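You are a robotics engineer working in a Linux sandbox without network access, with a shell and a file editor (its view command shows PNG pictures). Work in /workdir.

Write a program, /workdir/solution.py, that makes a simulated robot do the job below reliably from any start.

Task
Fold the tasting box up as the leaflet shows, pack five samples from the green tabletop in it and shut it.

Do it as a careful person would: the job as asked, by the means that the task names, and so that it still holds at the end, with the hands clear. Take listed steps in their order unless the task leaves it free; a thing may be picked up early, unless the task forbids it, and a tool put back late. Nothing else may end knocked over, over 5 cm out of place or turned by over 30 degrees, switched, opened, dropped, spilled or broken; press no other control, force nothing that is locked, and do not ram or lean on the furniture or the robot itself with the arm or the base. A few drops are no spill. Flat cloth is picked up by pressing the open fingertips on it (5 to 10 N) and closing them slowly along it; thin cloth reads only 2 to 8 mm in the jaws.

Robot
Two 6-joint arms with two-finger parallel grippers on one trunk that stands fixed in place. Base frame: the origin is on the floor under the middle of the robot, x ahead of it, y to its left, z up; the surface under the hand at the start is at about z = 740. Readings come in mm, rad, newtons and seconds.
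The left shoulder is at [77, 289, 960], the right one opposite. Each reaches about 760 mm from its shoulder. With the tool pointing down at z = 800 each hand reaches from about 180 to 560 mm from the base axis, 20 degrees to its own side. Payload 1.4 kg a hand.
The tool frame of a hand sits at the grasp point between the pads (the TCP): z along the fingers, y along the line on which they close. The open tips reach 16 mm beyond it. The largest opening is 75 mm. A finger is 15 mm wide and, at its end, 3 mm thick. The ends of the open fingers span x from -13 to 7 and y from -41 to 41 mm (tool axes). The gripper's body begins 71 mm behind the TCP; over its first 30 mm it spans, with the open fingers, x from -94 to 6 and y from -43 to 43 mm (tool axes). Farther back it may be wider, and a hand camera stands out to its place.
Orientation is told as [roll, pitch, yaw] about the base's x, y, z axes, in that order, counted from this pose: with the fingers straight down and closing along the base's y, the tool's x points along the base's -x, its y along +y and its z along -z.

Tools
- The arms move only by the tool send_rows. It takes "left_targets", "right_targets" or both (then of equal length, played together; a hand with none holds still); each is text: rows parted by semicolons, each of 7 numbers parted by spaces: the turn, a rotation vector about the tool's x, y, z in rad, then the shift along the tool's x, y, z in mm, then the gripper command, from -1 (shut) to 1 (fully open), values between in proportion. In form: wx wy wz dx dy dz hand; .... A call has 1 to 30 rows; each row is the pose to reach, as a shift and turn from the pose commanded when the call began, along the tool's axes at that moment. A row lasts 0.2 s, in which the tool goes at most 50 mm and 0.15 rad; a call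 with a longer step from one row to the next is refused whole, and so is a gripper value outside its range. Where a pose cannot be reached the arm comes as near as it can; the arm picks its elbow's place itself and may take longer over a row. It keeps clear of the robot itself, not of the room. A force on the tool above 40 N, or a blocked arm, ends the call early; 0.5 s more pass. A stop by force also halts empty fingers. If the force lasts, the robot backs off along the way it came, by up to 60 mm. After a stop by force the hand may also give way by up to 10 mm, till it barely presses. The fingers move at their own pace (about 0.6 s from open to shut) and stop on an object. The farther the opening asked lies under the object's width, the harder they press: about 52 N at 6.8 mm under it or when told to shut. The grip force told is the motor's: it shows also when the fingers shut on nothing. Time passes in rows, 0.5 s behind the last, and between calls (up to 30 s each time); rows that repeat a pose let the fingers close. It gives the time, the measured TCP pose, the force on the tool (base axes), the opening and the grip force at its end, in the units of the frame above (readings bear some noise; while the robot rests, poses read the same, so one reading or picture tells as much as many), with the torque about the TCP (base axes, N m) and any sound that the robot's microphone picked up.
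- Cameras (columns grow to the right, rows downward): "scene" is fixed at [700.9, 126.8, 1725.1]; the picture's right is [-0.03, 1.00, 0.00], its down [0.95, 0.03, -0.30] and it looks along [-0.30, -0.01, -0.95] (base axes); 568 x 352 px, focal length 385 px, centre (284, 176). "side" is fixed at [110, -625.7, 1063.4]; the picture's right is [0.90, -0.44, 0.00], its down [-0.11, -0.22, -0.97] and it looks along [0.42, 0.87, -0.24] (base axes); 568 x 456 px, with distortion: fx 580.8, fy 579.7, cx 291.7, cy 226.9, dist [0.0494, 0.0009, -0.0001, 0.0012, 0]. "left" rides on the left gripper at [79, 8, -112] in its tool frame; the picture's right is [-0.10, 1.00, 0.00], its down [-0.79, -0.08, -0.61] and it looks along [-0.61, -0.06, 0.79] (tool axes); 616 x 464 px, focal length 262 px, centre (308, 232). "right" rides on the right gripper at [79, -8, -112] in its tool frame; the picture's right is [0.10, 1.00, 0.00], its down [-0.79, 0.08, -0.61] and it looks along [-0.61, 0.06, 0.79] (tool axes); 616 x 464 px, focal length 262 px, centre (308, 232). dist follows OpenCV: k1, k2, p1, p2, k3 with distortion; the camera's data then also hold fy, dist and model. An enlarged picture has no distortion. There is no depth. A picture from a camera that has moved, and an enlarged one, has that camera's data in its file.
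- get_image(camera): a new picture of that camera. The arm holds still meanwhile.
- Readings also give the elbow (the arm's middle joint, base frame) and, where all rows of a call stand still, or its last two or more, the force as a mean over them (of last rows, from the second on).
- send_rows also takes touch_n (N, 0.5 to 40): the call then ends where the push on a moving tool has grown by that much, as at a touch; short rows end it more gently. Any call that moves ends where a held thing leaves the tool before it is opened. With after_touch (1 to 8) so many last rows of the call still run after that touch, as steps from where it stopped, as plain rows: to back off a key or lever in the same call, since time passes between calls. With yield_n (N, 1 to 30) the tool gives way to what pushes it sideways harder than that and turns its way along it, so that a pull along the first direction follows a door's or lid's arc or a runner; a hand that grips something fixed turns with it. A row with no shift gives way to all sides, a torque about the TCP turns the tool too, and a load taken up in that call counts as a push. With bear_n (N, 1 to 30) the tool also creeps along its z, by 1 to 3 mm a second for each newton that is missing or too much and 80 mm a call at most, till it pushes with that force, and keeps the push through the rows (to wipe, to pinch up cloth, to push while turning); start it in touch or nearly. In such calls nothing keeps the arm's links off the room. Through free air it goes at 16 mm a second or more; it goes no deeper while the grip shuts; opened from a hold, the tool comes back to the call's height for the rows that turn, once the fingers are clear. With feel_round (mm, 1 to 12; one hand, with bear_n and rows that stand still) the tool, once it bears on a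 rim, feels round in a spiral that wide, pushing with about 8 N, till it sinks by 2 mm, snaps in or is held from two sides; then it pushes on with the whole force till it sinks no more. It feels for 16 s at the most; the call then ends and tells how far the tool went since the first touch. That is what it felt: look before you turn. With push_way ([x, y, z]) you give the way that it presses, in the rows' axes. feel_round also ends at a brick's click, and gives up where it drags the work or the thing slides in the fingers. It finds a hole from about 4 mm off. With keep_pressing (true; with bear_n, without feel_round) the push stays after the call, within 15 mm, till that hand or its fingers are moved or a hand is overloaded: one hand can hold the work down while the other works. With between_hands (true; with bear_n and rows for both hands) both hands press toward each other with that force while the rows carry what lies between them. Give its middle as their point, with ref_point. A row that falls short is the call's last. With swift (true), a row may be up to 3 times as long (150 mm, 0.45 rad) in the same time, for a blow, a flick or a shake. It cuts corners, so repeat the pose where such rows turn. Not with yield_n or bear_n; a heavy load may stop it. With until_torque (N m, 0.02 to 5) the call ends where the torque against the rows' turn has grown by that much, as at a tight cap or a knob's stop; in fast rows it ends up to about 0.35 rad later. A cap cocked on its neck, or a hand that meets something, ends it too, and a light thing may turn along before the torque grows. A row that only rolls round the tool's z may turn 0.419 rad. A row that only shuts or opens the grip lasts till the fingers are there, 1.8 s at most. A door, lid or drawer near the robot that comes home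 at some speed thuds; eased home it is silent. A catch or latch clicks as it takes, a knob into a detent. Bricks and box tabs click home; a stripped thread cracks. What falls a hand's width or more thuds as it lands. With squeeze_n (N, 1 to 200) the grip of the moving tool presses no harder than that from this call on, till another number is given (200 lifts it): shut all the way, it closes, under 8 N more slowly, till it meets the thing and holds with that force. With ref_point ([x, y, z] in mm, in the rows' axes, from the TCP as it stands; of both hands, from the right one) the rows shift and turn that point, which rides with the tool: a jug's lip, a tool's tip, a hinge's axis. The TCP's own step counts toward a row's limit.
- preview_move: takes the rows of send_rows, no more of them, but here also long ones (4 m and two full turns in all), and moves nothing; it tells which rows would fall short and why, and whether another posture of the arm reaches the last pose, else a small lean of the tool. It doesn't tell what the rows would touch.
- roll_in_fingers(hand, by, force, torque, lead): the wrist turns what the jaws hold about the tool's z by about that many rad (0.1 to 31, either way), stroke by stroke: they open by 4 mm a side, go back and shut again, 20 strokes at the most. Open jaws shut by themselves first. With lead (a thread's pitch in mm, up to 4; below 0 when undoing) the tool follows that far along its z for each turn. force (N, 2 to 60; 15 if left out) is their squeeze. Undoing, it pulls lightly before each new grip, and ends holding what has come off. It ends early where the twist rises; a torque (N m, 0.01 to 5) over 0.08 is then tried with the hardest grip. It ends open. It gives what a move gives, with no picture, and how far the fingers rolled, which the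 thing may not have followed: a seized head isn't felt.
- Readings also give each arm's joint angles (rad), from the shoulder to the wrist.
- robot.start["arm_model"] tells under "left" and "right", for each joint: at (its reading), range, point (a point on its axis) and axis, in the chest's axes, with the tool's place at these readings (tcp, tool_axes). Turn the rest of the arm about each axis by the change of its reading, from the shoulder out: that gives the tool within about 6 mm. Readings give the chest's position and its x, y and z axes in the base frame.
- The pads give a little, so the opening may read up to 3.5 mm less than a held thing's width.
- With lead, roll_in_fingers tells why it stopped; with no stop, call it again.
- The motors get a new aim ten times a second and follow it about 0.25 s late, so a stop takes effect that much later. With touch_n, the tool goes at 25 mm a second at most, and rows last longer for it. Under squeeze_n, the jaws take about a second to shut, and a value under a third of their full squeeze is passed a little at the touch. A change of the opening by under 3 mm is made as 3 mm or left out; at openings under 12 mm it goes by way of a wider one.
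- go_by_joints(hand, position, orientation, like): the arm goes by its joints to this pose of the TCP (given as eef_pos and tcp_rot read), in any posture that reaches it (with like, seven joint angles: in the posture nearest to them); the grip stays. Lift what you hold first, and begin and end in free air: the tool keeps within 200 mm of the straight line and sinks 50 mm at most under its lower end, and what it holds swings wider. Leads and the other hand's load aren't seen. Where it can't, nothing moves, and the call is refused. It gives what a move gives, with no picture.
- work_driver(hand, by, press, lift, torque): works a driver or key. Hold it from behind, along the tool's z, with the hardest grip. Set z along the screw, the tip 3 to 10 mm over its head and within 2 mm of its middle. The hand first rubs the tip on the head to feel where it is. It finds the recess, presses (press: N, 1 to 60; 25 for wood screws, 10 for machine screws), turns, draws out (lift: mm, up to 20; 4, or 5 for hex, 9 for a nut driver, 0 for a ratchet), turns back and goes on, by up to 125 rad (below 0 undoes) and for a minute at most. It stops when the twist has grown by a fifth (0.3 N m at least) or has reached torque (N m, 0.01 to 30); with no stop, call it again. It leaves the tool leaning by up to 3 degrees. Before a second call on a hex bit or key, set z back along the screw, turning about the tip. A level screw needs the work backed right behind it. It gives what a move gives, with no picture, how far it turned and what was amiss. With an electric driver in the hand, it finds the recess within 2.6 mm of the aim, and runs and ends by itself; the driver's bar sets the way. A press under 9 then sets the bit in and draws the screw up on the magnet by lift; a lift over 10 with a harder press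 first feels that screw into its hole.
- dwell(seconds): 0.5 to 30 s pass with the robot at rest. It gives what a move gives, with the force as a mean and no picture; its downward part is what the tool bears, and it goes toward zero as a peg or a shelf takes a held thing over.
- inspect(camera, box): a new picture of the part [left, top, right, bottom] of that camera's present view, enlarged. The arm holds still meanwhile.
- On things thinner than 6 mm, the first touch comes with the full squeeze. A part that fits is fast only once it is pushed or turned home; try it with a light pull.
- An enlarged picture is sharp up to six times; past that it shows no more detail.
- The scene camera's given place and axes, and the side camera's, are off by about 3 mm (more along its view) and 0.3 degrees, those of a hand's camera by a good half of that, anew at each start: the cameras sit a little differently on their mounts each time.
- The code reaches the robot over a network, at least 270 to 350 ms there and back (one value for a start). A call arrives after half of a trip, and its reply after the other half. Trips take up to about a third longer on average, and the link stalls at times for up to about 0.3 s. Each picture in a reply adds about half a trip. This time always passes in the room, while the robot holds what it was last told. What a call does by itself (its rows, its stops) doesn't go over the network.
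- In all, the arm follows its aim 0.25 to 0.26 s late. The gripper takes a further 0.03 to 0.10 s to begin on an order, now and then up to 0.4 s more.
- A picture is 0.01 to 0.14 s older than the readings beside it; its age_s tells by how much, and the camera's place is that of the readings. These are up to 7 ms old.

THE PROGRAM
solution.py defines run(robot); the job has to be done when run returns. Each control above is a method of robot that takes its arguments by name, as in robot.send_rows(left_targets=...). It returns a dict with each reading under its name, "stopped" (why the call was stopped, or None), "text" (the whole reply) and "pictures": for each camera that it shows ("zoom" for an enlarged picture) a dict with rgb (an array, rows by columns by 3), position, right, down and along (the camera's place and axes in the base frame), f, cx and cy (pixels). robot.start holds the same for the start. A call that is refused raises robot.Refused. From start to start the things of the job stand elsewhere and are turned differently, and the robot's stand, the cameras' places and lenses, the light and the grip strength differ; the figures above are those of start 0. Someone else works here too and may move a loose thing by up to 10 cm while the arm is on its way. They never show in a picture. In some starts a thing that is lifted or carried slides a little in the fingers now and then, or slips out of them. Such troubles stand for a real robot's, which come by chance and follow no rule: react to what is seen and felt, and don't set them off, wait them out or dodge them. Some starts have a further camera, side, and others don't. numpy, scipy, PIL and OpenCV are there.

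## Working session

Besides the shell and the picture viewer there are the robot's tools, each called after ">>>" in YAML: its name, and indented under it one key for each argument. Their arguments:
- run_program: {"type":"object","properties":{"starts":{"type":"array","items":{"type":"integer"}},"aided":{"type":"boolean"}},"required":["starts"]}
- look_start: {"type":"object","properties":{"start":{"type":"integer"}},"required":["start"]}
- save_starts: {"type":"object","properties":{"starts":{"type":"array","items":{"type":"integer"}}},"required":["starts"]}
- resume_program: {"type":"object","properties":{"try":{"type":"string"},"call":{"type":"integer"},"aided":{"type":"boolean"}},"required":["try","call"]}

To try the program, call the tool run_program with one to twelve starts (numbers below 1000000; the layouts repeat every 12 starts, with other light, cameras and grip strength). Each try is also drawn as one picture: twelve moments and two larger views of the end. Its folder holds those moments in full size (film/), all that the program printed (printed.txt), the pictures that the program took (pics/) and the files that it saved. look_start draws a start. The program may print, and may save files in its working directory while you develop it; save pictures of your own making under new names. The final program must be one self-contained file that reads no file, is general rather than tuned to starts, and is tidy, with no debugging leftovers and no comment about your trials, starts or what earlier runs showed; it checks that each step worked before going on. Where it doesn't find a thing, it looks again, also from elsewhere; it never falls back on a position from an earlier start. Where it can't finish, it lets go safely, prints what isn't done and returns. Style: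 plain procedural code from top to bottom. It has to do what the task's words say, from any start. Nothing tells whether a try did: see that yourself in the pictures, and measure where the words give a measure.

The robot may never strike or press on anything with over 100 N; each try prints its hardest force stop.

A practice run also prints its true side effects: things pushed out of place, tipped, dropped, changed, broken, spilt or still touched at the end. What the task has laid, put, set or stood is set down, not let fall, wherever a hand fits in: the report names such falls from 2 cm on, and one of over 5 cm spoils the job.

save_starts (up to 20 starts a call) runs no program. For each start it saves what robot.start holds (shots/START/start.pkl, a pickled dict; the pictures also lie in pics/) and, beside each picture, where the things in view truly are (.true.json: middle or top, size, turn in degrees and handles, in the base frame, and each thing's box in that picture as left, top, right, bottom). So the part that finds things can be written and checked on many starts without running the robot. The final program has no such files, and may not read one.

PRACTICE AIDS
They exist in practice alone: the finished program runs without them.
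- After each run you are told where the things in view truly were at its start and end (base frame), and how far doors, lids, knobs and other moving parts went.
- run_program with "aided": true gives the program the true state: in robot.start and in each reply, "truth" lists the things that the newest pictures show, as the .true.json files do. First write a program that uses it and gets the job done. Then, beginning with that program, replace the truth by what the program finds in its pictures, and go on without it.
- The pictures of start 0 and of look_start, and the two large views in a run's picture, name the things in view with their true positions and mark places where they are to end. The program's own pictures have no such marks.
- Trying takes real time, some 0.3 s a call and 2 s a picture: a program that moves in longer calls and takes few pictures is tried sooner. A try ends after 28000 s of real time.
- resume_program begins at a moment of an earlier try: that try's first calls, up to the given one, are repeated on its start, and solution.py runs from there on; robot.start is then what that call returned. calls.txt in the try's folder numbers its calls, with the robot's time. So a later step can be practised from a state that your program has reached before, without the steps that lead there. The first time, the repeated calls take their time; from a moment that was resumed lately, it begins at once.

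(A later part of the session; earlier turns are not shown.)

>>> run_program:
  starts: [224,225,226,227,228,229,230,231,232,233,234,235]

```text
start 224: the program ran to its end; ended at 1169 s after 436 calls; force stops 1, the hardest at 40 N; side effects: none; picture: runs/074_start224/film.png
truly, at the start (base frame, mm): tasting box middle [470.0, 35.0, 742.0], turned -5.0 degrees; sample middle [316.0, -150.0, 751.0], turned -101.0 degrees; tasting box inside top [470.0, 36.0, 743.0], turned -5.0 degrees; sample middle [394.0, -260.0, 751.0], turned -84.0 degrees; sample middle [510.0, -228.0, 751.0], turned -93.0 degrees; sample middle [577.0, -328.0, 751.0], turned -118.0 degrees; sample middle [462.0, -241.0, 751.0], turned -93.0 degrees; tasting box left side middle [348.0, 45.0, 742.0], turned to 0.0 degrees (shut 90.0, open 0.0); tasting box left front ear middle [340.0, -57.0, 741.0], turned to 0.0 degrees (shut 90.0, open 0.0); tasting box left back ear middle [357.0, 146.0, 742.0], turned to 0.0 degrees (shut 90.0, open 0.0); tasting box front wall middle [461.0, -67.0, 741.0], turned to 0.0 degrees (shut 90.0, open 0.0); tasting box wall top middle [459.0, -96.0, 741.0], turned to 0.0 degrees (shut 90.0, open 0.0); tasting box inner wall middle [456.0, -124.0, 741.0], turned to 0.0 degrees (shut 90.0, open 0.0); tasting box back wall middle [479.0, 136.0, 742.0], turned to -0.0 degrees (shut 90.0, open 0.0); tasting box left lid wing middle [376.0, 246.0, 742.0], turned to 0.0 degrees (shut 90.0, open 0.0); salver middle [400.0, -448.0, 750.0], turned -90.0 degrees
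truly, at the end (base frame, mm): tasting box middle [423.0, 74.0, 741.0], turned -2.0 degrees; sample middle [490.0, 71.0, 754.0], turned -90.0 degrees; tasting box inside top [423.0, 76.0, 743.0], turned -2.0 degrees; sample middle [461.0, 76.0, 754.0], turned -87.0 degrees; sample middle [433.0, 79.0, 754.0], turned -85.0 degrees; sample middle [403.0, 78.0, 754.0], turned -84.0 degrees; sample middle [367.0, 80.0, 754.0], turned -90.0 degrees; salver middle [400.0, -448.0, 750.0], turned -90.0 degrees; tasting box left back ear middle [357.0, 149.0, 767.0], turned to 89.4 degrees (shut 90.0, open 0.0); tasting box back wall middle [425.0, 152.0, 767.0], turned to 87.4 degrees (shut 90.0, open 0.0); tasting box right back ear middle [493.0, 145.0, 767.0], turned to 89.5 degrees (shut 90.0, open 0.0); tasting box left lid wing middle [330.0, 80.0, 774.0], turned to 87.9 degrees (shut 90.0, open 0.0); tasting box left side middle [326.0, 77.0, 767.0], turned to 89.3 degrees (shut 90.0, open 0.0)
truly, parts that move: tasting box left side turns from 90 (shut) to 0 (open) degrees: 0 at the start, 0 to 133 on the way, 89.3 at the end; tasting box left front ear turns from 90 (shut) to 0 (open) degrees: 0 at the start, -0.6 to 146.8 on the way, 89.6 at the end; tasting box left back ear turns from 90 (shut) to 0 (open) degrees: 0 at the start, -0.6 to 148 on the way, 89.4 at the end; tasting box front wall turns from 90 (shut) to 0 (open) degrees: 0 at the start, -1.6 to 90.1 on the way, 89.5 at the end; tasting box wall top turns from 90 (shut) to 0 (open) degrees: 0 at the start, -0.1 to 97.6 on the way, 80.6 at the end; tasting box inner wall turns from 90 (shut) to 0 (open) degrees: 0 at the start, 0 to 109.9 on the way, 98.6 at the end; tasting box back wall turns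 from 90 (shut) to 0 (open) degrees: -0 at the start, -1.3 to 90.5 on the way, 87.4 at the end; tasting box left lid wing turns from 90 (shut) to 0 (open) degrees: 0 at the start, 0 to 148 on the way, 87.9 at the end
raising the near side: stopped in row 4 (left hand): the force on the tool passed its limit at 40 N (the readings are from after the stop); the commanded pose is now the measured one; looking again
reached END rs#67 tei#211 ff#255 rbw#278 fwaf#300 ps#339 sl#413 wall 2341

start 225: the program ran to its end; ended at 1203 s after 478 calls; force stops 3, the hardest at 48 N; side effects: none; picture: runs/074_start225/film.png
truly, at the start (base frame, mm): tasting box middle [452.0, 96.0, 741.0], turned 17.0 degrees; sample middle [503.0, -174.0, 751.0], turned -99.0 degrees; tasting box inside top [452.0, 98.0, 743.0], turned 17.0 degrees; sample middle [431.0, -176.0, 751.0], turned -74.0 degrees; sample middle [619.0, -237.0, 751.0], turned -87.0 degrees; sample middle [330.0, -149.0, 751.0], turned -96.0 degrees; sample middle [573.0, -230.0, 751.0], turned -91.0 degrees; tasting box left side middle [335.0, 61.0, 741.0], turned to -0.0 degrees (shut 90.0, open 0.0); tasting box left back ear middle [306.0, 158.0, 741.0], turned to 0.0 degrees (shut 90.0, open 0.0); tasting box left front ear middle [365.0, -37.0, 741.0], turned to -0.0 degrees (shut 90.0, open 0.0); tasting box back wall middle [422.0, 194.0, 741.0], turned to 0.0 degrees (shut 90.0, open 0.0); tasting box left lid wing middle [286.0, 257.0, 741.0], turned to 0.0 degrees (shut 90.0, open 0.0); tasting box front wall middle [482.0, -1.0, 741.0], turned to -0.0 degrees (shut 90.0, open 0.0); tasting box wall top middle [490.0, -29.0, 741.0], turned to 0.0 degrees (shut 90.0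, open 0.0); tasting box inner wall middle [499.0, -56.0, 741.0], turned to 0.0 degrees (shut 90.0, open 0.0); salver middle [450.0, -398.0, 750.0], turned -90.0 degrees
truly, at the end (base frame, mm): tasting box middle [434.0, 101.0, 741.0], turned 0.0 degrees; sample middle [498.0, 104.0, 754.0], turned -87.0 degrees; tasting box inside top [434.0, 103.0, 743.0], turned 0.0 degrees; sample middle [473.0, 101.0, 754.0], turned -87.0 degrees; sample middle [444.0, 105.0, 754.0], turned -87.0 degrees; sample middle [415.0, 107.0, 754.0], turned -82.0 degrees; sample middle [376.0, 103.0, 754.0], turned -92.0 degrees; tasting box lid flap middle [434.0, 391.0, 746.0], turned to -22.3 degrees (shut 90.0, open 0.0); tasting box lid middle [434.0, 300.0, 747.0], turned to 4.3 degrees (shut 90.0, open 0.0); tasting box left lid wing middle [341.0, 302.0, 766.0], turned to 87.1 degrees (shut 90.0, open 0.0); tasting box right lid wing middle [527.0, 302.0, 766.0], turned to 87.8 degrees (shut 90.0, open 0.0); tasting box wall top middle [433.0, 27.0, 793.0], turned to 80.8 degrees (shut 90.0, open 0.0); tasting box left front ear middle [366.0, 28.0, 767.0], turned to 89.6 degrees (shut 90.0, open 0.0); tasting box front wall middle [433.0, 24.0, 767.0], turned to 89.5 degrees (shut 90.0, open 0.0); tasting box inner wall middle [433.0, 31.0, 768.0], turned to 98.3 degrees (shut 90.0, open 0.0); tasting box right front ear middle [501.0, 27.0, 768.0], turned to 89.6 degrees (shut 90.0, open 0.0)
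truly, parts that move: tasting box left side turns from 90 (shut) to 0 (open) degrees: -0 at the start, -0 to 122.1 on the way, 89.6 at the end; tasting box left back ear turns from 90 (shut) to 0 (open) degrees: 0 at the start, -0.6 to 148.1 on the way, 87.9 at the end; tasting box left front ear turns from 90 (shut) to 0 (open) degrees: -0 at the start, -0 to 147.1 on the way, 89.6 at the end; tasting box back wall turns from 90 (shut) to 0 (open) degrees: 0 at the start, -2.2 to 42.5 on the way, 2.3 at the end; tasting box left lid wing turns from 90 (shut) to 0 (open) degrees: 0 at the start, 0 to 146.8 on the way, 87.1 at the end; tasting box front wall turns from 90 (shut) to 0 (open) degrees: -0 at the start, -1.6 to 90.5 on the way, 89.5 at the end; tasting box wall top turns from 90 (shut) to 0 (open) degrees: 0 at the start, -0.1 to 98.5 on the way, 80.8 at the end; tasting box inner wall turns from 90 (shut) to 0 (open) degrees: 0 at the start, -0.2 to 111 on the way, 98.3 at the end
shutting the lid: stopped in row 3 (left hand): the force on the tool passed its limit at 43 N (the readings are from after the stop); the commanded pose is now the measured one; looking again
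shutting the lid: stopped in row 3 (left hand): the force on the tool passed its limit at 40 N (the readings are from after the stop); the commanded pose is now the measured one; looking again
shutting the lid: stopped in row 2 (left hand): the force on the tool passed its limit at 48 N (the readings are from after the stop); the commanded pose is now the measured one; looking again
shutting the lid: the box has moved; looking again
STUCK in shut_lid shutting the lid rs#69 tei#225 ff#270 rbw#294 fwaf#317 ps#356 sl#432

start 226: the program ran to its end; ended at 1106 s after 423 calls; force stops 0; side effects: none; picture: runs/074_start226/film.png
truly, at the start (base frame, mm): tasting box middle [499.0, 162.0, 741.0], turned 6.0 degrees; sample middle [616.0, -125.0, 751.0], turned -87.0 degrees; tasting box inside top [499.0, 164.0, 743.0], turned 6.0 degrees; sample middle [379.0, -109.0, 751.0], turned -89.0 degrees; sample middle [472.0, -94.0, 751.0], turned -104.0 degrees; sample middle [554.0, -96.0, 751.0], turned -76.0 degrees; sample middle [669.0, -68.0, 751.0], turned -97.0 degrees; tasting box left side middle [378.0, 150.0, 741.0], turned to -0.0 degrees (shut 90.0, open 0.0); tasting box left back ear middle [368.0, 251.0, 741.0], turned to 0.0 degrees (shut 90.0, open 0.0); tasting box left front ear middle [388.0, 48.0, 741.0], turned to -0.0 degrees (shut 90.0, open 0.0); tasting box left lid wing middle [368.0, 353.0, 741.0], turned to 0.0 degrees (shut 90.0, open 0.0); tasting box back wall middle [489.0, 264.0, 741.0], turned to 0.0 degrees (shut 90.0, open 0.0); tasting box front wall middle [509.0, 60.0, 741.0], turned to -0.0 degrees (shut 90.0, open 0.0); tasting box wall top middle [512.0, 32.0, 741.0], turned to 0.0 degrees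 (shut 90.0, open 0.0); tasting box inner wall middle [515.0, 3.0, 741.0], turned to 0.0 degrees (shut 90.0, open 0.0); salver middle [500.0, -298.0, 750.0], turned -90.0 degrees
truly, at the end (base frame, mm): tasting box middle [416.0, 85.0, 741.0], turned -1.0 degrees; sample middle [488.0, 81.0, 754.0], turned -87.0 degrees; tasting box inside top [416.0, 86.0, 743.0], turned -1.0 degrees; sample middle [455.0, 84.0, 754.0], turned -90.0 degrees; sample middle [426.0, 89.0, 754.0], turned -85.0 degrees; sample middle [401.0, 85.0, 754.0], turned -85.0 degrees; sample middle [365.0, 87.0, 754.0], turned -90.0 degrees; salver middle [500.0, -298.0, 750.0], turned -90.0 degrees; tasting box left back ear middle [349.0, 159.0, 767.0], turned to 89.6 degrees (shut 90.0, open 0.0); tasting box back wall middle [418.0, 162.0, 767.0], turned to 87.5 degrees (shut 90.0, open 0.0); tasting box right back ear middle [486.0, 157.0, 767.0], turned to 89.7 degrees (shut 90.0, open 0.0); tasting box left lid wing middle [323.0, 90.0, 774.0], turned to 88.3 degrees (shut 90.0, open 0.0); tasting box left side middle [319.0, 87.0, 767.0], turned to 89.2 degrees (shut 90.0, open 0.0); tasting box lid middle [416.0, 92.0, 793.0], turned to 92.0 degrees (shut 90.0, open 0.0)
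truly, parts that move: tasting box left side turns from 90 (shut) to 0 (open) degrees: -0 at the start, -0 to 125.8 on the way, 89.2 at the end; tasting box left back ear turns from 90 (shut) to 0 (open) degrees: 0 at the start, -1 to 148.1 on the way, 89.6 at the end; tasting box left front ear turns from 90 (shut) to 0 (open) degrees: -0 at the start, -1.5 to 146.3 on the way, 89.6 at the end; tasting box left lid wing turns from 90 (shut) to 0 (open) degrees: 0 at the start, 0 to 149 on the way, 88.3 at the end; tasting box back wall turns from 90 (shut) to 0 (open) degrees: 0 at the start, -1.4 to 90.5 on the way, 87.5 at the end; tasting box front wall turns from 90 (shut) to 0 (open) degrees: -0 at the start, -2.8 to 90.5 on the way, 89.5 at the end; tasting box wall top turns from 90 (shut) to 0 (open) degrees: 0 at the start, -0.1 to 97.5 on the way, 79.5 at the end; tasting box inner wall turns from 90 (shut) to 0 (open) degrees: 0 at the start, 0 to 111 on the way, 99.7 at the end
reached END rs#67 tei#179 ff#224 rbw#247 fwaf#272 ps#311 sl#399 wall 2322

start 227: the program ran to its end; ended at 1081 s after 399 calls; force stops 1, the hardest at 40 N; side effects: none; picture: runs/074_start227/film.png
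truly, at the start (base frame, mm): tasting box middle [405.0, 178.0, 741.0], turned 19.0 degrees; sample middle [314.0, -92.0, 751.0], turned -101.0 degrees; tasting box inside top [404.0, 179.0, 743.0], turned 19.0 degrees; sample middle [377.0, -121.0, 751.0], turned -103.0 degrees; sample middle [547.0, -116.0, 751.0], turned -121.0 degrees; sample middle [440.0, -89.0, 751.0], turned -99.0 degrees; sample middle [239.0, -81.0, 751.0], turned -101.0 degrees; tasting box left side middle [289.0, 138.0, 741.0], turned to -0.0 degrees (shut 90.0, open 0.0); tasting box left back ear middle [256.0, 234.0, 741.0], turned to 0.0 degrees (shut 90.0, open 0.0); tasting box left front ear middle [323.0, 41.0, 741.0], turned to -0.0 degrees (shut 90.0, open 0.0); tasting box back wall middle [371.0, 274.0, 741.0], turned to 0.0 degrees (shut 90.0, open 0.0); salver middle [350.0, -298.0, 750.0], turned -90.0 degrees; tasting box front wall middle [438.0, 81.0, 741.0], turned to -0.0 degrees (shut 90.0, open 0.0); tasting box wall top middle [448.0, 54.0, 741.0], turned to 0.0 degrees (shut 90.0, open 0.0); tasting box left lid wing middle [233.0, 333.0, 741.0], turned to 0.0 degrees (shut 90.0, open 0.0); tasting box inner wall middle [457.0, 27.0, 741.0], turned to 0.0 degrees (shut 90.0, open 0.0)
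truly, at the end (base frame, mm): tasting box middle [421.0, 76.0, 741.0], turned 0.0 degrees; sample middle [488.0, 81.0, 754.0], turned -86.0 degrees; tasting box inside top [421.0, 78.0, 743.0], turned 0.0 degrees; sample middle [461.0, 76.0, 754.0], turned -83.0 degrees; sample middle [430.0, 77.0, 754.0], turned -85.0 degrees; sample middle [403.0, 75.0, 754.0], turned -85.0 degrees; sample middle [365.0, 81.0, 754.0], turned -90.0 degrees; salver middle [350.0, -298.0, 750.0], turned -90.0 degrees; tasting box left back ear middle [353.0, 149.0, 767.0], turned to 89.6 degrees (shut 90.0, open 0.0); tasting box back wall middle [421.0, 153.0, 767.0], turned to 87.7 degrees (shut 90.0, open 0.0); tasting box right back ear middle [489.0, 149.0, 767.0], turned to 89.5 degrees (shut 90.0, open 0.0); tasting box left lid wing middle [328.0, 81.0, 770.0], turned to 88.0 degrees (shut 90.0, open 0.0); tasting box left side middle [324.0, 76.0, 767.0], turned to 89.7 degrees (shut 90.0, open 0.0)
truly, parts that move: tasting box left side turns from 90 (shut) to 0 (open) degrees: -0 at the start, -0 to 134.7 on the way, 89.7 at the end; tasting box left back ear turns from 90 (shut) to 0 (open) degrees: 0 at the start, -1 to 148.4 on the way, 89.6 at the end; tasting box left front ear turns from 90 (shut) to 0 (open) degrees: -0 at the start, -1 to 147.5 on the way, 89.6 at the end; tasting box back wall turns from 90 (shut) to 0 (open) degrees: 0 at the start, -1.2 to 90.5 on the way, 87.7 at the end; tasting box front wall turns from 90 (shut) to 0 (open) degrees: -0 at the start, -1.8 to 90.5 on the way, 89.5 at the end; tasting box wall top turns from 90 (shut) to 0 (open) degrees: 0 at the start, -0.1 to 97.9 on the way, 80.6 at the end; tasting box left lid wing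 turns from 90 (shut) to 0 (open) degrees: 0 at the start, 0 to 146.9 on the way, 88 at the end; tasting box inner wall turns from 90 (shut) to 0 (open) degrees: 0 at the start, 0 to 109.3 on the way, 98.5 at the end
raising the far side: stopped in row 6 (left hand): the force on the tool passed its limit at 40 N (the readings are from after the stop); the commanded pose is now the measured one; looking again
reached END rs#66 tei#179 ff#224 rbw#247 fwaf#272 ps#310 sl#375 wall 2247

start 228: the program ran to its end; ended at 1030 s after 393 calls; force stops 0; side effects: none; picture: runs/074_start228/film.png
truly, at the start (base frame, mm): tasting box middle [419.0, 137.0, 741.0], turned 5.0 degrees; sample middle [547.0, -97.0, 751.0], turned -93.0 degrees; tasting box inside top [418.0, 139.0, 743.0], turned 5.0 degrees; sample middle [363.0, -113.0, 751.0], turned -84.0 degrees; sample middle [502.0, -109.0, 751.0], turned -87.0 degrees; sample middle [447.0, -107.0, 751.0], turned -86.0 degrees; sample middle [621.0, -152.0, 751.0], turned -75.0 degrees; tasting box left side middle [297.0, 127.0, 741.0], turned to -0.0 degrees (shut 90.0, open 0.0); tasting box left front ear middle [306.0, 24.0, 741.0], turned to -0.0 degrees (shut 90.0, open 0.0); tasting box front wall middle [427.0, 35.0, 741.0], turned to -0.0 degrees (shut 90.0, open 0.0); tasting box left back ear middle [288.0, 228.0, 741.0], turned to 0.0 degrees (shut 90.0, open 0.0); tasting box wall top middle [430.0, 6.0, 741.0], turned to 0.0 degrees (shut 90.0, open 0.0); tasting box inner wall middle [432.0, -22.0, 741.0], turned to 0.0 degrees (shut 90.0, open 0.0); tasting box back wall middle [410.0, 239.0, 741.0], turned to 0.0 degrees (shut 90.0, open 0.0); tasting box right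 side middle [540.0, 147.0, 741.0], turned to -0.0 degrees (shut 90.0, open 0.0); tasting box right front ear middle [549.0, 45.0, 741.0], turned to -0.0 degrees (shut 90.0, open 0.0)
truly, at the end (base frame, mm): tasting box middle [426.0, 73.0, 741.0], turned -1.0 degrees; sample middle [494.0, 72.0, 754.0], turned -88.0 degrees; tasting box inside top [426.0, 75.0, 743.0], turned -1.0 degrees; sample middle [464.0, 74.0, 754.0], turned -85.0 degrees; sample middle [435.0, 74.0, 754.0], turned -87.0 degrees; sample middle [409.0, 73.0, 754.0], turned -86.0 degrees; sample middle [370.0, 77.0, 754.0], turned -88.0 degrees; salver middle [450.0, -298.0, 750.0], turned -90.0 degrees; tasting box left back ear middle [359.0, 147.0, 767.0], turned to 89.6 degrees (shut 90.0, open 0.0); tasting box back wall middle [427.0, 151.0, 767.0], turned to 87.5 degrees (shut 90.0, open 0.0); tasting box right back ear middle [496.0, 145.0, 767.0], turned to 89.6 degrees (shut 90.0, open 0.0); tasting box left lid wing middle [334.0, 78.0, 774.0], turned to 88.6 degrees (shut 90.0, open 0.0); tasting box left side middle [330.0, 74.0, 767.0], turned to 89.1 degrees (shut 90.0, open 0.0)
truly, parts that move: tasting box left side turns from 90 (shut) to 0 (open) degrees: -0 at the start, -0 to 134.7 on the way, 89.1 at the end; tasting box left front ear turns from 90 (shut) to 0 (open) degrees: -0 at the start, -0.9 to 146.9 on the way, 89.6 at the end; tasting box front wall turns from 90 (shut) to 0 (open) degrees: -0 at the start, -4.6 to 90.6 on the way, 89.5 at the end; tasting box left back ear turns from 90 (shut) to 0 (open) degrees: 0 at the start, -1.2 to 148.3 on the way, 89.6 at the end; tasting box wall top turns from 90 (shut) to 0 (open) degrees: 0 at the start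, -0.1 to 97.2 on the way, 80.3 at the end; tasting box inner wall turns from 90 (shut) to 0 (open) degrees: 0 at the start, 0 to 110.3 on the way, 98.8 at the end; tasting box back wall turns from 90 (shut) to 0 (open) degrees: 0 at the start, -1.3 to 90.5 on the way, 87.5 at the end; tasting box right side turns from 90 (shut) to 0 (open) degrees: -0 at the start, -0 to 134.9 on the way, 88.8 at the end
packing the samples: the sample is not where it was; looking again
reached END rs#66 tei#157 ff#196 rbw#219 fwaf#244 ps#283 sl#367 wall 2120

start 229: the program ran to its end; ended at 1097 s after 426 calls; force stops 1, the hardest at 40 N; side effects: none; picture: runs/074_start229/film.png
truly, at the start (base frame, mm): tasting box middle [448.0, 135.0, 741.0], turned 7.0 degrees; sample middle [459.0, -127.0, 751.0], turned -95.0 degrees; tasting box inside top [448.0, 137.0, 743.0], turned 7.0 degrees; sample middle [586.0, -145.0, 751.0], turned -96.0 degrees; sample middle [337.0, -111.0, 751.0], turned -96.0 degrees; sample middle [277.0, -69.0, 751.0], turned -82.0 degrees; sample middle [523.0, -116.0, 751.0], turned -88.0 degrees; tasting box left side middle [327.0, 120.0, 741.0], turned to -0.0 degrees (shut 90.0, open 0.0); tasting box left back ear middle [314.0, 221.0, 741.0], turned to 0.0 degrees (shut 90.0, open 0.0); tasting box back wall middle [435.0, 237.0, 741.0], turned to 0.0 degrees (shut 90.0, open 0.0); tasting box left front ear middle [340.0, 18.0, 741.0], turned to -0.0 degrees (shut 90.0, open 0.0); tasting box front wall middle [461.0, 34.0, 741.0], turned to -0.0 degrees (shut 90.0, open 0.0); tasting box left lid wing middle [312.0, 322.0, 741.0], turned to 0.0 degrees (shut 90.0, open 0.0); tasting box wall top middle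 [464.0, 5.0, 741.0], turned to 0.0 degrees (shut 90.0, open 0.0); tasting box lid middle [423.0, 333.0, 741.0], turned to 0.0 degrees (shut 90.0, open 0.0); tasting box inner wall middle [468.0, -23.0, 741.0], turned to 0.0 degrees (shut 90.0, open 0.0)
truly, at the end (base frame, mm): tasting box middle [422.0, 73.0, 741.0], turned 0.0 degrees; sample middle [487.0, 72.0, 754.0], turned -85.0 degrees; tasting box inside top [422.0, 75.0, 743.0], turned 0.0 degrees; sample middle [460.0, 75.0, 754.0], turned -83.0 degrees; sample middle [433.0, 72.0, 754.0], turned -83.0 degrees; sample middle [407.0, 69.0, 754.0], turned -83.0 degrees; sample middle [370.0, 72.0, 754.0], turned -88.0 degrees; salver middle [400.0, -298.0, 750.0], turned -90.0 degrees; tasting box left back ear middle [353.0, 146.0, 767.0], turned to 89.6 degrees (shut 90.0, open 0.0); tasting box back wall middle [421.0, 151.0, 767.0], turned to 87.5 degrees (shut 90.0, open 0.0); tasting box right back ear middle [489.0, 147.0, 767.0], turned to 89.7 degrees (shut 90.0, open 0.0); tasting box left lid wing middle [329.0, 77.0, 774.0], turned to 88.8 degrees (shut 90.0, open 0.0); tasting box left side middle [325.0, 73.0, 767.0], turned to 89.2 degrees (shut 90.0, open 0.0); tasting box lid middle [421.0, 81.0, 793.0], turned to 92.0 degrees (shut 90.0, open 0.0)
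truly, parts that move: tasting box left side turns from 90 (shut) to 0 (open) degrees: -0 at the start, -0 to 134.7 on the way, 89.2 at the end; tasting box left back ear turns from 90 (shut) to 0 (open) degrees: 0 at the start, -1.1 to 148.5 on the way, 89.6 at the end; tasting box back wall turns from 90 (shut) to 0 (open) degrees: 0 at the start, -1.3 to 90.5 on the way, 87.5 at the end; tasting box left front ear turns from 90 (shut) to 0 (open) degrees: -0 at the start, -1.1 to 146.7 on the way, 89.6 at the end; tasting box front wall turns from 90 (shut) to 0 (open) degrees: -0 at the start, -2.2 to 90.4 on the way, 89.5 at the end; tasting box left lid wing turns from 90 (shut) to 0 (open) degrees: 0 at the start, 0 to 149.4 on the way, 88.8 at the end; tasting box wall top turns from 90 (shut) to 0 (open) degrees: 0 at the start, -0.1 to 93 on the way, 79.5 at the end; tasting box lid turns from 90 (shut) to 0 (open) degrees: 0 at the start, -7.5 to 92 on the way, 92 at the end
raising the near side: stopped in row 19 (left hand): the force on the tool passed its limit at 40 N (the readings are from after the stop); the commanded pose is now the measured one; looking again
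reached END rs#68 tei#208 ff#253 rbw#276 fwaf#302 ps#340 sl#407 wall 2232

start 230: the program ran to its end; ended at 1166 s after 446 calls; force stops 0; side effects: none; picture: runs/074_start230/film.png
truly, at the start (base frame, mm): tasting box middle [327.0, 119.0, 741.0], turned 11.0 degrees; sample middle [339.0, -158.0, 751.0], turned -73.0 degrees; tasting box inside top [326.0, 121.0, 743.0], turned 11.0 degrees; sample middle [242.0, -139.0, 751.0], turned -70.0 degrees; sample middle [460.0, -127.0, 751.0], turned -93.0 degrees; sample middle [410.0, -180.0, 751.0], turned -86.0 degrees; sample middle [515.0, -108.0, 751.0], turned -90.0 degrees; tasting box left side middle [207.0, 95.0, 741.0], turned to -0.0 degrees (shut 90.0, open 0.0); tasting box left front ear middle [227.0, -6.0, 741.0], turned to -0.0 degrees (shut 90.0, open 0.0); tasting box front wall middle [347.0, 19.0, 741.0], turned to -0.0 degrees (shut 90.0, open 0.0); tasting box wall top middle [353.0, -9.0, 741.0], turned to 0.0 degrees (shut 90.0, open 0.0); tasting box inner wall middle [358.0, -37.0, 741.0], turned to 0.0 degrees (shut 90.0, open 0.0); tasting box left back ear middle [187.0, 195.0, 741.0], turned to 0.0 degrees (shut 90.0, open 0.0); tasting box back wall middle [306.0, 219.0, 741.0], turned to 0.0 degrees (shut 90.0, open 0.0); salver middle [350.0, -348.0, 750.0], turned -90.0 degrees; tasting box right side middle [446.0, 143.0, 741.0], turned to -0.0 degrees (shut 90.0, open 0.0)
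truly, at the end (base frame, mm): tasting box middle [407.0, 83.0, 741.0], turned 0.0 degrees; sample middle [475.0, 83.0, 754.0], turned -87.0 degrees; tasting box inside top [407.0, 85.0, 743.0], turned 0.0 degrees; sample middle [446.0, 82.0, 754.0], turned -85.0 degrees; sample middle [416.0, 84.0, 754.0], turned -84.0 degrees; sample middle [390.0, 81.0, 754.0], turned -81.0 degrees; sample middle [352.0, 83.0, 754.0], turned -88.0 degrees; salver middle [350.0, -348.0, 750.0], turned -90.0 degrees; tasting box left back ear middle [339.0, 157.0, 767.0], turned to 89.5 degrees (shut 90.0, open 0.0); tasting box back wall middle [408.0, 161.0, 767.0], turned to 87.4 degrees (shut 90.0, open 0.0); tasting box right back ear middle [476.0, 157.0, 767.0], turned to 89.5 degrees (shut 90.0, open 0.0); tasting box left lid wing middle [315.0, 87.0, 775.0], turned to 89.5 degrees (shut 90.0, open 0.0); tasting box left side middle [311.0, 83.0, 767.0], turned to 89.1 degrees (shut 90.0, open 0.0); tasting box lid middle [408.0, 90.0, 794.0], turned to 91.2 degrees (shut 90.0, open 0.0)
truly, parts that move: tasting box left side turns from 90 (shut) to 0 (open) degrees: -0 at the start, -0 to 134.6 on the way, 89.1 at the end; tasting box left front ear turns from 90 (shut) to 0 (open) degrees: -0 at the start, -1 to 146.6 on the way, 89.6 at the end; tasting box front wall turns from 90 (shut) to 0 (open) degrees: -0 at the start, -2 to 90.3 on the way, 89.5 at the end; tasting box wall top turns from 90 (shut) to 0 (open) degrees: 0 at the start, -0.2 to 97.8 on the way, 79.2 at the end; tasting box inner wall turns from 90 (shut) to 0 (open) degrees: 0 at the start, 0 to 110.9 on the way, 99.8 at the end; tasting box left back ear turns from 90 (shut) to 0 (open) degrees: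 0 at the start, -0.7 to 148.3 on the way, 89.5 at the end; tasting box back wall turns from 90 (shut) to 0 (open) degrees: 0 at the start, -1.2 to 90.5 on the way, 87.4 at the end; tasting box right side turns from 90 (shut) to 0 (open) degrees: -0 at the start, -0 to 134 on the way, 88.7 at the end
reached END rs#67 tei#235 ff#274 rbw#296 fwaf#321 ps#358 sl#425 wall 2334

start 231: the program ran to its end; ended at 1261 s after 478 calls; force stops 1, the hardest at 40 N; side effects: none; picture: runs/074_start231/film.png
truly, at the start (base frame, mm): tasting box middle [504.0, 191.0, 741.0], turned 16.0 degrees; sample middle [406.0, -59.0, 751.0], turned -86.0 degrees; tasting box inside top [504.0, 193.0, 743.0], turned 16.0 degrees; sample middle [486.0, -72.0, 751.0], turned -96.0 degrees; sample middle [719.0, 3.0, 751.0], turned -88.0 degrees; sample middle [596.0, -65.0, 751.0], turned -109.0 degrees; sample middle [535.0, -68.0, 751.0], turned -94.0 degrees; tasting box left side middle [387.0, 157.0, 741.0], turned to -0.0 degrees (shut 90.0, open 0.0); tasting box left back ear middle [359.0, 255.0, 741.0], turned to 0.0 degrees (shut 90.0, open 0.0); tasting box left front ear middle [415.0, 59.0, 741.0], turned to -0.0 degrees (shut 90.0, open 0.0); tasting box back wall middle [476.0, 289.0, 741.0], turned to 0.0 degrees (shut 90.0, open 0.0); tasting box left lid wing middle [342.0, 355.0, 741.0], turned to 0.0 degrees (shut 90.0, open 0.0); tasting box front wall middle [533.0, 93.0, 741.0], turned to -0.0 degrees (shut 90.0, open 0.0); tasting box lid middle [450.0, 383.0, 741.0], turned to 0.0 degrees (shut 90.0, open 0.0); tasting box wall top middle [540.0, 65.0, 741.0], turned to 0.0 degrees (shut 90.0, open 0.0); salver middle [500.0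, -248.0, 750.0], turned -90.0 degrees
truly, at the end (base frame, mm): tasting box middle [420.0, 95.0, 741.0], turned -1.0 degrees; sample middle [488.0, 95.0, 754.0], turned -91.0 degrees; tasting box inside top [420.0, 97.0, 743.0], turned -1.0 degrees; sample middle [458.0, 96.0, 754.0], turned -89.0 degrees; sample middle [429.0, 99.0, 754.0], turned -85.0 degrees; sample middle [402.0, 101.0, 754.0], turned -82.0 degrees; sample middle [365.0, 97.0, 754.0], turned -88.0 degrees; tasting box left back ear middle [353.0, 170.0, 767.0], turned to 89.4 degrees (shut 90.0, open 0.0); salver middle [500.0, -248.0, 750.0], turned -90.0 degrees; tasting box back wall middle [421.0, 173.0, 767.0], turned to 87.5 degrees (shut 90.0, open 0.0); tasting box right back ear middle [489.0, 168.0, 767.0], turned to 89.6 degrees (shut 90.0, open 0.0); tasting box left lid wing middle [327.0, 101.0, 773.0], turned to 88.1 degrees (shut 90.0, open 0.0); tasting box left side middle [323.0, 97.0, 767.0], turned to 89.5 degrees (shut 90.0, open 0.0); tasting box lid middle [420.0, 102.0, 793.0], turned to 92.1 degrees (shut 90.0, open 0.0)
truly, parts that move: tasting box left side turns from 90 (shut) to 0 (open) degrees: -0 at the start, -0 to 133.1 on the way, 89.5 at the end; tasting box left back ear turns from 90 (shut) to 0 (open) degrees: 0 at the start, -1.3 to 147.7 on the way, 89.4 at the end; tasting box left front ear turns from 90 (shut) to 0 (open) degrees: -0 at the start, -1 to 146.7 on the way, 89.6 at the end; tasting box back wall turns from 90 (shut) to 0 (open) degrees: 0 at the start, -1.7 to 90.5 on the way, 87.5 at the end; tasting box left lid wing turns from 90 (shut) to 0 (open) degrees: 0 at the start, -1.9 to 149.3 on the way, 88.1 at the end; tasting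 box front wall turns from 90 (shut) to 0 (open) degrees: -0 at the start, -1.5 to 90.6 on the way, 89.5 at the end; tasting box lid turns from 90 (shut) to 0 (open) degrees: 0 at the start, -7.8 to 92.1 on the way, 92.1 at the end; tasting box wall top turns from 90 (shut) to 0 (open) degrees: 0 at the start, -0.1 to 98.4 on the way, 79.9 at the end
raising the far side: stopped in row 6 (left hand): the force on the tool passed its limit at 40 N (the readings are from after the stop); the commanded pose is now the measured one; looking again
reached END rs#67 tei#217 ff#262 rbw#285 fwaf#310 ps#347 sl#437 wall 2475

start 232: the program ran to its end; ended at 1164 s after 424 calls; force stops 1, the hardest at 40 N; side effects: none; picture: runs/074_start232/film.png
truly, at the start (base frame, mm): tasting box middle [342.0, -18.0, 741.0], turned 6.0 degrees; sample middle [471.0, -257.0, 751.0], turned -91.0 degrees; tasting box inside top [342.0, -16.0, 743.0], turned 6.0 degrees; sample middle [251.0, -246.0, 751.0], turned -72.0 degrees; sample middle [412.0, -264.0, 751.0], turned -92.0 degrees; sample middle [540.0, -306.0, 751.0], turned -108.0 degrees; sample middle [338.0, -270.0, 751.0], turned -101.0 degrees; tasting box left side middle [220.0, -31.0, 741.0], turned to 0.0 degrees (shut 90.0, open 0.0); tasting box left back ear middle [209.0, 70.0, 741.0], turned to 0.0 degrees (shut 90.0, open 0.0); tasting box back wall middle [330.0, 84.0, 741.0], turned to 0.0 degrees (shut 90.0, open 0.0); tasting box left front ear middle [232.0, -133.0, 741.0], turned to -0.0 degrees (shut 90.0, open 0.0); tasting box front wall middle [353.0, -119.0, 741.0], turned to -0.0 degrees (shut 90.0, open 0.0); tasting box wall top middle [357.0, -148.0, 741.0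], turned to 0.0 degrees (shut 90.0, open 0.0); salver middle [350.0, -448.0, 750.0], turned -90.0 degrees; tasting box left lid wing middle [208.0, 171.0, 741.0], turned to 0.0 degrees (shut 90.0, open 0.0); tasting box lid middle [319.0, 180.0, 741.0], turned to 0.0 degrees (shut 90.0, open 0.0)
truly, at the end (base frame, mm): tasting box middle [429.0, 92.0, 741.0], turned 1.0 degrees; sample middle [495.0, 94.0, 754.0], turned -86.0 degrees; tasting box inside top [429.0, 93.0, 743.0], turned 1.0 degrees; sample middle [468.0, 93.0, 754.0], turned -83.0 degrees; sample middle [439.0, 93.0, 754.0], turned -84.0 degrees; sample middle [410.0, 90.0, 754.0], turned -84.0 degrees; sample middle [375.0, 90.0, 754.0], turned -88.0 degrees; salver middle [350.0, -448.0, 750.0], turned -90.0 degrees; tasting box left back ear middle [360.0, 165.0, 767.0], turned to 89.4 degrees (shut 90.0, open 0.0); tasting box back wall middle [428.0, 170.0, 767.0], turned to 87.4 degrees (shut 90.0, open 0.0); tasting box right back ear middle [496.0, 166.0, 767.0], turned to 89.4 degrees (shut 90.0, open 0.0); tasting box left lid wing middle [336.0, 95.0, 774.0], turned to 88.5 degrees (shut 90.0, open 0.0); tasting box left side middle [332.0, 91.0, 767.0], turned to 89.1 degrees (shut 90.0, open 0.0); tasting box lid middle [429.0, 99.0, 794.0], turned to 91.5 degrees (shut 90.0, open 0.0)
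truly, parts that move: tasting box left side turns from 90 (shut) to 0 (open) degrees: 0 at the start, 0 to 124.7 on the way, 89.1 at the end; tasting box left back ear turns from 90 (shut) to 0 (open) degrees: 0 at the start, -0.1 to 148.8 on the way, 89.4 at the end; tasting box back wall turns from 90 (shut) to 0 (open) degrees: 0 at the start, -1.3 to 90.5 on the way, 87.4 at the end; tasting box left front ear turns from 90 (shut) to 0 (open) degrees: -0 at the start, -0.6 to 147.1 on the way, 89.6 at the end; tasting box front wall turns from 90 (shut) to 0 (open) degrees: -0 at the start, -2 to 90.6 on the way, 89.5 at the end; tasting box wall top turns from 90 (shut) to 0 (open) degrees: 0 at the start, -0.1 to 98.4 on the way, 80 at the end; tasting box left lid wing turns from 90 (shut) to 0 (open) degrees: 0 at the start, -0.2 to 150.2 on the way, 88.5 at the end; tasting box lid turns from 90 (shut) to 0 (open) degrees: 0 at the start, -8.2 to 91.5 on the way, 91.5 at the end
raising the sides: stopped in row 15 (left hand): the force on the tool passed its limit at 40 N (the readings are from after the stop); the commanded pose is now the measured one; looking again
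packing the samples: the sample is not where it was; looking again
reached END rs#68 tei#180 ff#217 rbw#240 fwaf#265 ps#302 sl#379 wall 2270

start 233: the program ran to its end; ended at 1087 s after 416 calls; force stops 0; side effects: none; picture: runs/074_start233/film.png
truly, at the start (base frame, mm): tasting box middle [530.0, 31.0, 741.0], turned 20.0 degrees; sample middle [467.0, -202.0, 751.0], turned -81.0 degrees; tasting box inside top [530.0, 32.0, 743.0], turned 20.0 degrees; sample middle [710.0, -226.0, 751.0], turned -119.0 degrees; sample middle [535.0, -242.0, 751.0], turned -89.0 degrees; sample middle [395.0, -220.0, 751.0], turned -100.0 degrees; sample middle [606.0, -278.0, 751.0], turned -116.0 degrees; tasting box left back ear middle [381.0, 86.0, 741.0], turned to 0.0 degrees (shut 90.0, open 0.0); tasting box left side middle [415.0, -10.0, 741.0], turned to -0.0 degrees (shut 90.0, open 0.0); salver middle [500.0, -448.0, 750.0], turned -90.0 degrees; tasting box left lid wing middle [357.0, 184.0, 741.0], turned to 0.0 degrees (shut 90.0, open 0.0); tasting box left front ear middle [450.0, -107.0, 741.0], turned to -0.0 degrees (shut 90.0, open 0.0); tasting box back wall middle [496.0, 127.0, 741.0], turned to 0.0 degrees (shut 90.0, open 0.0); tasting box lid middle [463.0, 219.0, 741.0], turned to 0.0 degrees (shut 90.0, open 0.0); tasting box front wall middle [565.0, -65.0, 741.0], turned to -0.0 degrees (shut 90.0, open 0.0); tasting box inner wall middle [584.0, -119.0, 741.0], turned to 0.0 degrees (shut 90.0, open 0.0)
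truly, at the end (base frame, mm): tasting box middle [428.0, 82.0, 741.0], turned 0.0 degrees; sample middle [496.0, 84.0, 754.0], turned -88.0 degrees; tasting box inside top [428.0, 84.0, 743.0], turned 0.0 degrees; sample middle [470.0, 82.0, 754.0], turned -84.0 degrees; sample middle [440.0, 83.0, 754.0], turned -87.0 degrees; sample middle [411.0, 85.0, 754.0], turned -83.0 degrees; sample middle [375.0, 87.0, 754.0], turned -89.0 degrees; salver middle [500.0, -448.0, 750.0], turned -90.0 degrees; tasting box left back ear middle [361.0, 156.0, 767.0], turned to 89.7 degrees (shut 90.0, open 0.0); tasting box back wall middle [429.0, 160.0, 767.0], turned to 87.5 degrees (shut 90.0, open 0.0); tasting box right back ear middle [497.0, 155.0, 767.0], turned to 89.7 degrees (shut 90.0, open 0.0); tasting box left lid wing middle [336.0, 87.0, 774.0], turned to 88.9 degrees (shut 90.0, open 0.0); tasting box left side middle [332.0, 83.0, 767.0], turned to 89.2 degrees (shut 90.0, open 0.0); tasting box lid middle [429.0, 89.0, 793.0], turned to 92.1 degrees (shut 90.0, open 0.0)
truly, parts that move: tasting box left back ear turns from 90 (shut) to 0 (open) degrees: 0 at the start, -1 to 147.7 on the way, 89.7 at the end; tasting box left side turns from 90 (shut) to 0 (open) degrees: -0 at the start, -0 to 131.3 on the way, 89.2 at the end; tasting box left lid wing turns from 90 (shut) to 0 (open) degrees: 0 at the start, 0 to 149.8 on the way, 88.9 at the end; tasting box left front ear turns from 90 (shut) to 0 (open) degrees: -0 at the start, -1.1 to 146.4 on the way, 89.6 at the end; tasting box back wall turns from 90 (shut) to 0 (open) degrees: 0 at the start, -1.7 to 90.5 on the way, 87.5 at the end; tasting box lid turns from 90 (shut) to 0 (open) degrees: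 0 at the start, -2 to 92.1 on the way, 92.1 at the end; tasting box front wall turns from 90 (shut) to 0 (open) degrees: -0 at the start, -4.6 to 90.6 on the way, 89.6 at the end; tasting box inner wall turns from 90 (shut) to 0 (open) degrees: 0 at the start, 0 to 110.7 on the way, 100.5 at the end
packing the samples: stopped in row 14 (right hand): the held thing left the tool; the commanded pose is now the measured one; looking again
reached END rs#68 tei#164 ff#208 rbw#231 fwaf#256 ps#294 sl#391 wall 2199

start 234: the program ran to its end; ended at 1262 s after 484 calls; force stops 1, the hardest at 40 N; side effects: none; picture: runs/074_start234/film.png
truly, at the start (base frame, mm): tasting box middle [487.0, 185.0, 741.0], turned -1.0 degrees; sample middle [570.0, -114.0, 751.0], turned -87.0 degrees; tasting box inside top [487.0, 187.0, 743.0], turned -1.0 degrees; sample middle [435.0, -125.0, 751.0], turned -100.0 degrees; sample middle [355.0, -50.0, 751.0], turned -76.0 degrees; sample middle [646.0, -100.0, 751.0], turned -72.0 degrees; sample middle [509.0, -81.0, 751.0], turned -97.0 degrees; tasting box left side middle [365.0, 188.0, 741.0], turned to -0.0 degrees (shut 90.0, open 0.0); tasting box left back ear middle [367.0, 290.0, 741.0], turned to 0.0 degrees (shut 90.0, open 0.0); tasting box left front ear middle [363.0, 85.0, 741.0], turned to -0.0 degrees (shut 90.0, open 0.0); tasting box back wall middle [489.0, 287.0, 741.0], turned to 0.0 degrees (shut 90.0, open 0.0); tasting box front wall middle [485.0, 83.0, 741.0], turned to -0.0 degrees (shut 90.0, open 0.0); tasting box left lid wing middle [380.0, 390.0, 741.0], turned to 0.0 degrees (shut 90.0, open 0.0); tasting box wall top middle [484.0, 54.0, 741.0], turned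 to 0.0 degrees (shut 90.0, open 0.0); tasting box inner wall middle [484.0, 26.0, 741.0], turned to 0.0 degrees (shut 90.0, open 0.0); tasting box lid middle [491.0, 384.0, 741.0], turned to 0.0 degrees (shut 90.0, open 0.0)
truly, at the end (base frame, mm): tasting box middle [425.0, 107.0, 741.0], turned 0.0 degrees; sample middle [491.0, 105.0, 754.0], turned -88.0 degrees; tasting box inside top [425.0, 109.0, 743.0], turned 0.0 degrees; sample middle [464.0, 108.0, 754.0], turned -84.0 degrees; sample middle [434.0, 108.0, 754.0], turned -84.0 degrees; sample middle [407.0, 108.0, 754.0], turned -81.0 degrees; sample middle [369.0, 108.0, 754.0], turned -89.0 degrees; salver middle [450.0, -298.0, 750.0], turned -90.0 degrees; tasting box left back ear middle [356.0, 180.0, 767.0], turned to 89.5 degrees (shut 90.0, open 0.0); tasting box back wall middle [424.0, 185.0, 767.0], turned to 87.5 degrees (shut 90.0, open 0.0); tasting box right back ear middle [493.0, 181.0, 767.0], turned to 89.6 degrees (shut 90.0, open 0.0); tasting box left lid wing middle [333.0, 110.0, 773.0], turned to 88.7 degrees (shut 90.0, open 0.0); tasting box left side middle [328.0, 106.0, 767.0], turned to 89.2 degrees (shut 90.0, open 0.0); tasting box lid middle [425.0, 114.0, 793.0], turned to 92.2 degrees (shut 90.0, open 0.0)
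truly, parts that move: tasting box left side turns from 90 (shut) to 0 (open) degrees: -0 at the start, -0 to 132.4 on the way, 89.2 at the end; tasting box left back ear turns from 90 (shut) to 0 (open) degrees: 0 at the start, -1.5 to 148 on the way, 89.5 at the end; tasting box left front ear turns from 90 (shut) to 0 (open) degrees: -0 at the start, -0.9 to 146.6 on the way, 89.6 at the end; tasting box back wall turns from 90 (shut) to 0 (open) degrees: 0 at the start, -1.8 to 90.5 on the way, 87.5 at the end; tasting box front wall turns from 90 (shut) to 0 (open) degrees: -0 at the start, -1 to 90.4 on the way, 89.5 at the end; tasting box left lid wing turns from 90 (shut) to 0 (open) degrees: 0 at the start, 0 to 150.2 on the way, 88.7 at the end; tasting box wall top turns from 90 (shut) to 0 (open) degrees: 0 at the start, -0.1 to 97.1 on the way, 82.5 at the end; tasting box inner wall turns from 90 (shut) to 0 (open) degrees: 0 at the start, 0 to 107.6 on the way, 96.7 at the end
raising the near side: stopped in row 22 (left hand): the force on the tool passed its limit at 40 N (the readings are from after the stop); the commanded pose is now the measured one; looking again
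packing the samples: the sample is not where it was; looking again
packing the samples: the sample is not where it was; looking again
packing the samples: the sample is not where it was; looking again
reached END rs#67 tei#220 ff#267 rbw#290 fwaf#314 ps#352 sl#458 wall 2488

start 235: the program ran to its end; ended at 1113 s after 420 calls; force stops 0; side effects: none; picture: runs/074_start235/film.png
truly, at the start (base frame, mm): tasting box middle [348.0, 45.0, 741.0], turned -21.0 degrees; sample middle [540.0, -226.0, 751.0], turned -100.0 degrees; tasting box inside top [349.0, 47.0, 743.0], turned -21.0 degrees; sample middle [423.0, -194.0, 751.0], turned -61.0 degrees; sample middle [256.0, -227.0, 751.0], turned -97.0 degrees; sample middle [516.0, -102.0, 751.0], turned -88.0 degrees; sample middle [323.0, -228.0, 751.0], turned -91.0 degrees; tasting box left side middle [234.0, 88.0, 741.0], turned to -0.0 degrees (shut 90.0, open 0.0); tasting box back wall middle [384.0, 141.0, 741.0], turned to 0.0 degrees (shut 90.0, open 0.0); tasting box front wall middle [312.0, -51.0, 741.0], turned to -0.0 degrees (shut 90.0, open 0.0); tasting box left back ear middle [270.0, 183.0, 741.0], turned to 0.0 degrees (shut 90.0, open 0.0); tasting box left front ear middle [198.0, -8.0, 741.0], turned to -0.0 degrees (shut 90.0, open 0.0); tasting box wall top middle [302.0, -78.0, 741.0], turned to 0.0 degrees (shut 90.0, open 0.0); tasting box right side middle [462.0, 2.0, 741.0], turned to -0.0 degrees (shut 90.0, open 0.0); tasting box inner wall middle [292.0, -104.0, 741.0], turned to 0.0 degrees (shut 90.0, open 0.0); tasting box right back ear middle [498.0, 97.0, 741.0], turned to 0.0 degrees (shut 90.0, open 0.0)
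truly, at the end (base frame, mm): tasting box middle [420.0, 78.0, 741.0], turned 0.0 degrees; sample middle [487.0, 84.0, 754.0], turned -83.0 degrees; tasting box inside top [420.0, 80.0, 743.0], turned 0.0 degrees; sample middle [458.0, 81.0, 754.0], turned -84.0 degrees; sample middle [430.0, 80.0, 754.0], turned -83.0 degrees; sample middle [404.0, 78.0, 754.0], turned -81.0 degrees; sample middle [367.0, 77.0, 754.0], turned -88.0 degrees; salver middle [350.0, -398.0, 750.0], turned -90.0 degrees; tasting box left back ear middle [352.0, 151.0, 767.0], turned to 89.4 degrees (shut 90.0, open 0.0); tasting box back wall middle [420.0, 156.0, 767.0], turned to 87.3 degrees (shut 90.0, open 0.0); tasting box right back ear middle [488.0, 152.0, 767.0], turned to 89.4 degrees (shut 90.0, open 0.0); tasting box left lid wing middle [327.0, 81.0, 776.0], turned to 88.0 degrees (shut 90.0, open 0.0); tasting box left side middle [323.0, 78.0, 767.0], turned to 89.5 degrees (shut 90.0, open 0.0); tasting box lid middle [420.0, 86.0, 796.0], turned to 90.2 degrees (shut 90.0, open 0.0)
truly, parts that move: tasting box left side turns from 90 (shut) to 0 (open) degrees: -0 at the start, -0 to 134.8 on the way, 89.5 at the end; tasting box back wall turns from 90 (shut) to 0 (open) degrees: 0 at the start, -1.3 to 90.5 on the way, 87.3 at the end; tasting box front wall turns from 90 (shut) to 0 (open) degrees: -0 at the start, -5.9 to 90.4 on the way, 89.5 at the end; tasting box left back ear turns from 90 (shut) to 0 (open) degrees: 0 at the start, -1.2 to 148.1 on the way, 89.4 at the end; tasting box left front ear turns from 90 (shut) to 0 (open) degrees: -0 at the start, -1.2 to 146.7 on the way, 89.6 at the end; tasting box wall top turns from 90 (shut) to 0 (open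) degrees: 0 at the start, -0.1 to 97.8 on the way, 80.5 at the end; tasting box right side turns from 90 (shut) to 0 (open) degrees: -0 at the start, -0 to 134.8 on the way, 88.7 at the end; tasting box inner wall turns from 90 (shut) to 0 (open) degrees: 0 at the start, 0 to 110.1 on the way, 98.6 at the end
packing the samples: stopped in row 5 (right hand): the held thing left the tool; the commanded pose is now the measured one; looking again
reached END rs#67 tei#190 ff#229 rbw#252 fwaf#275 ps#315 sl#398 wall 2232
```

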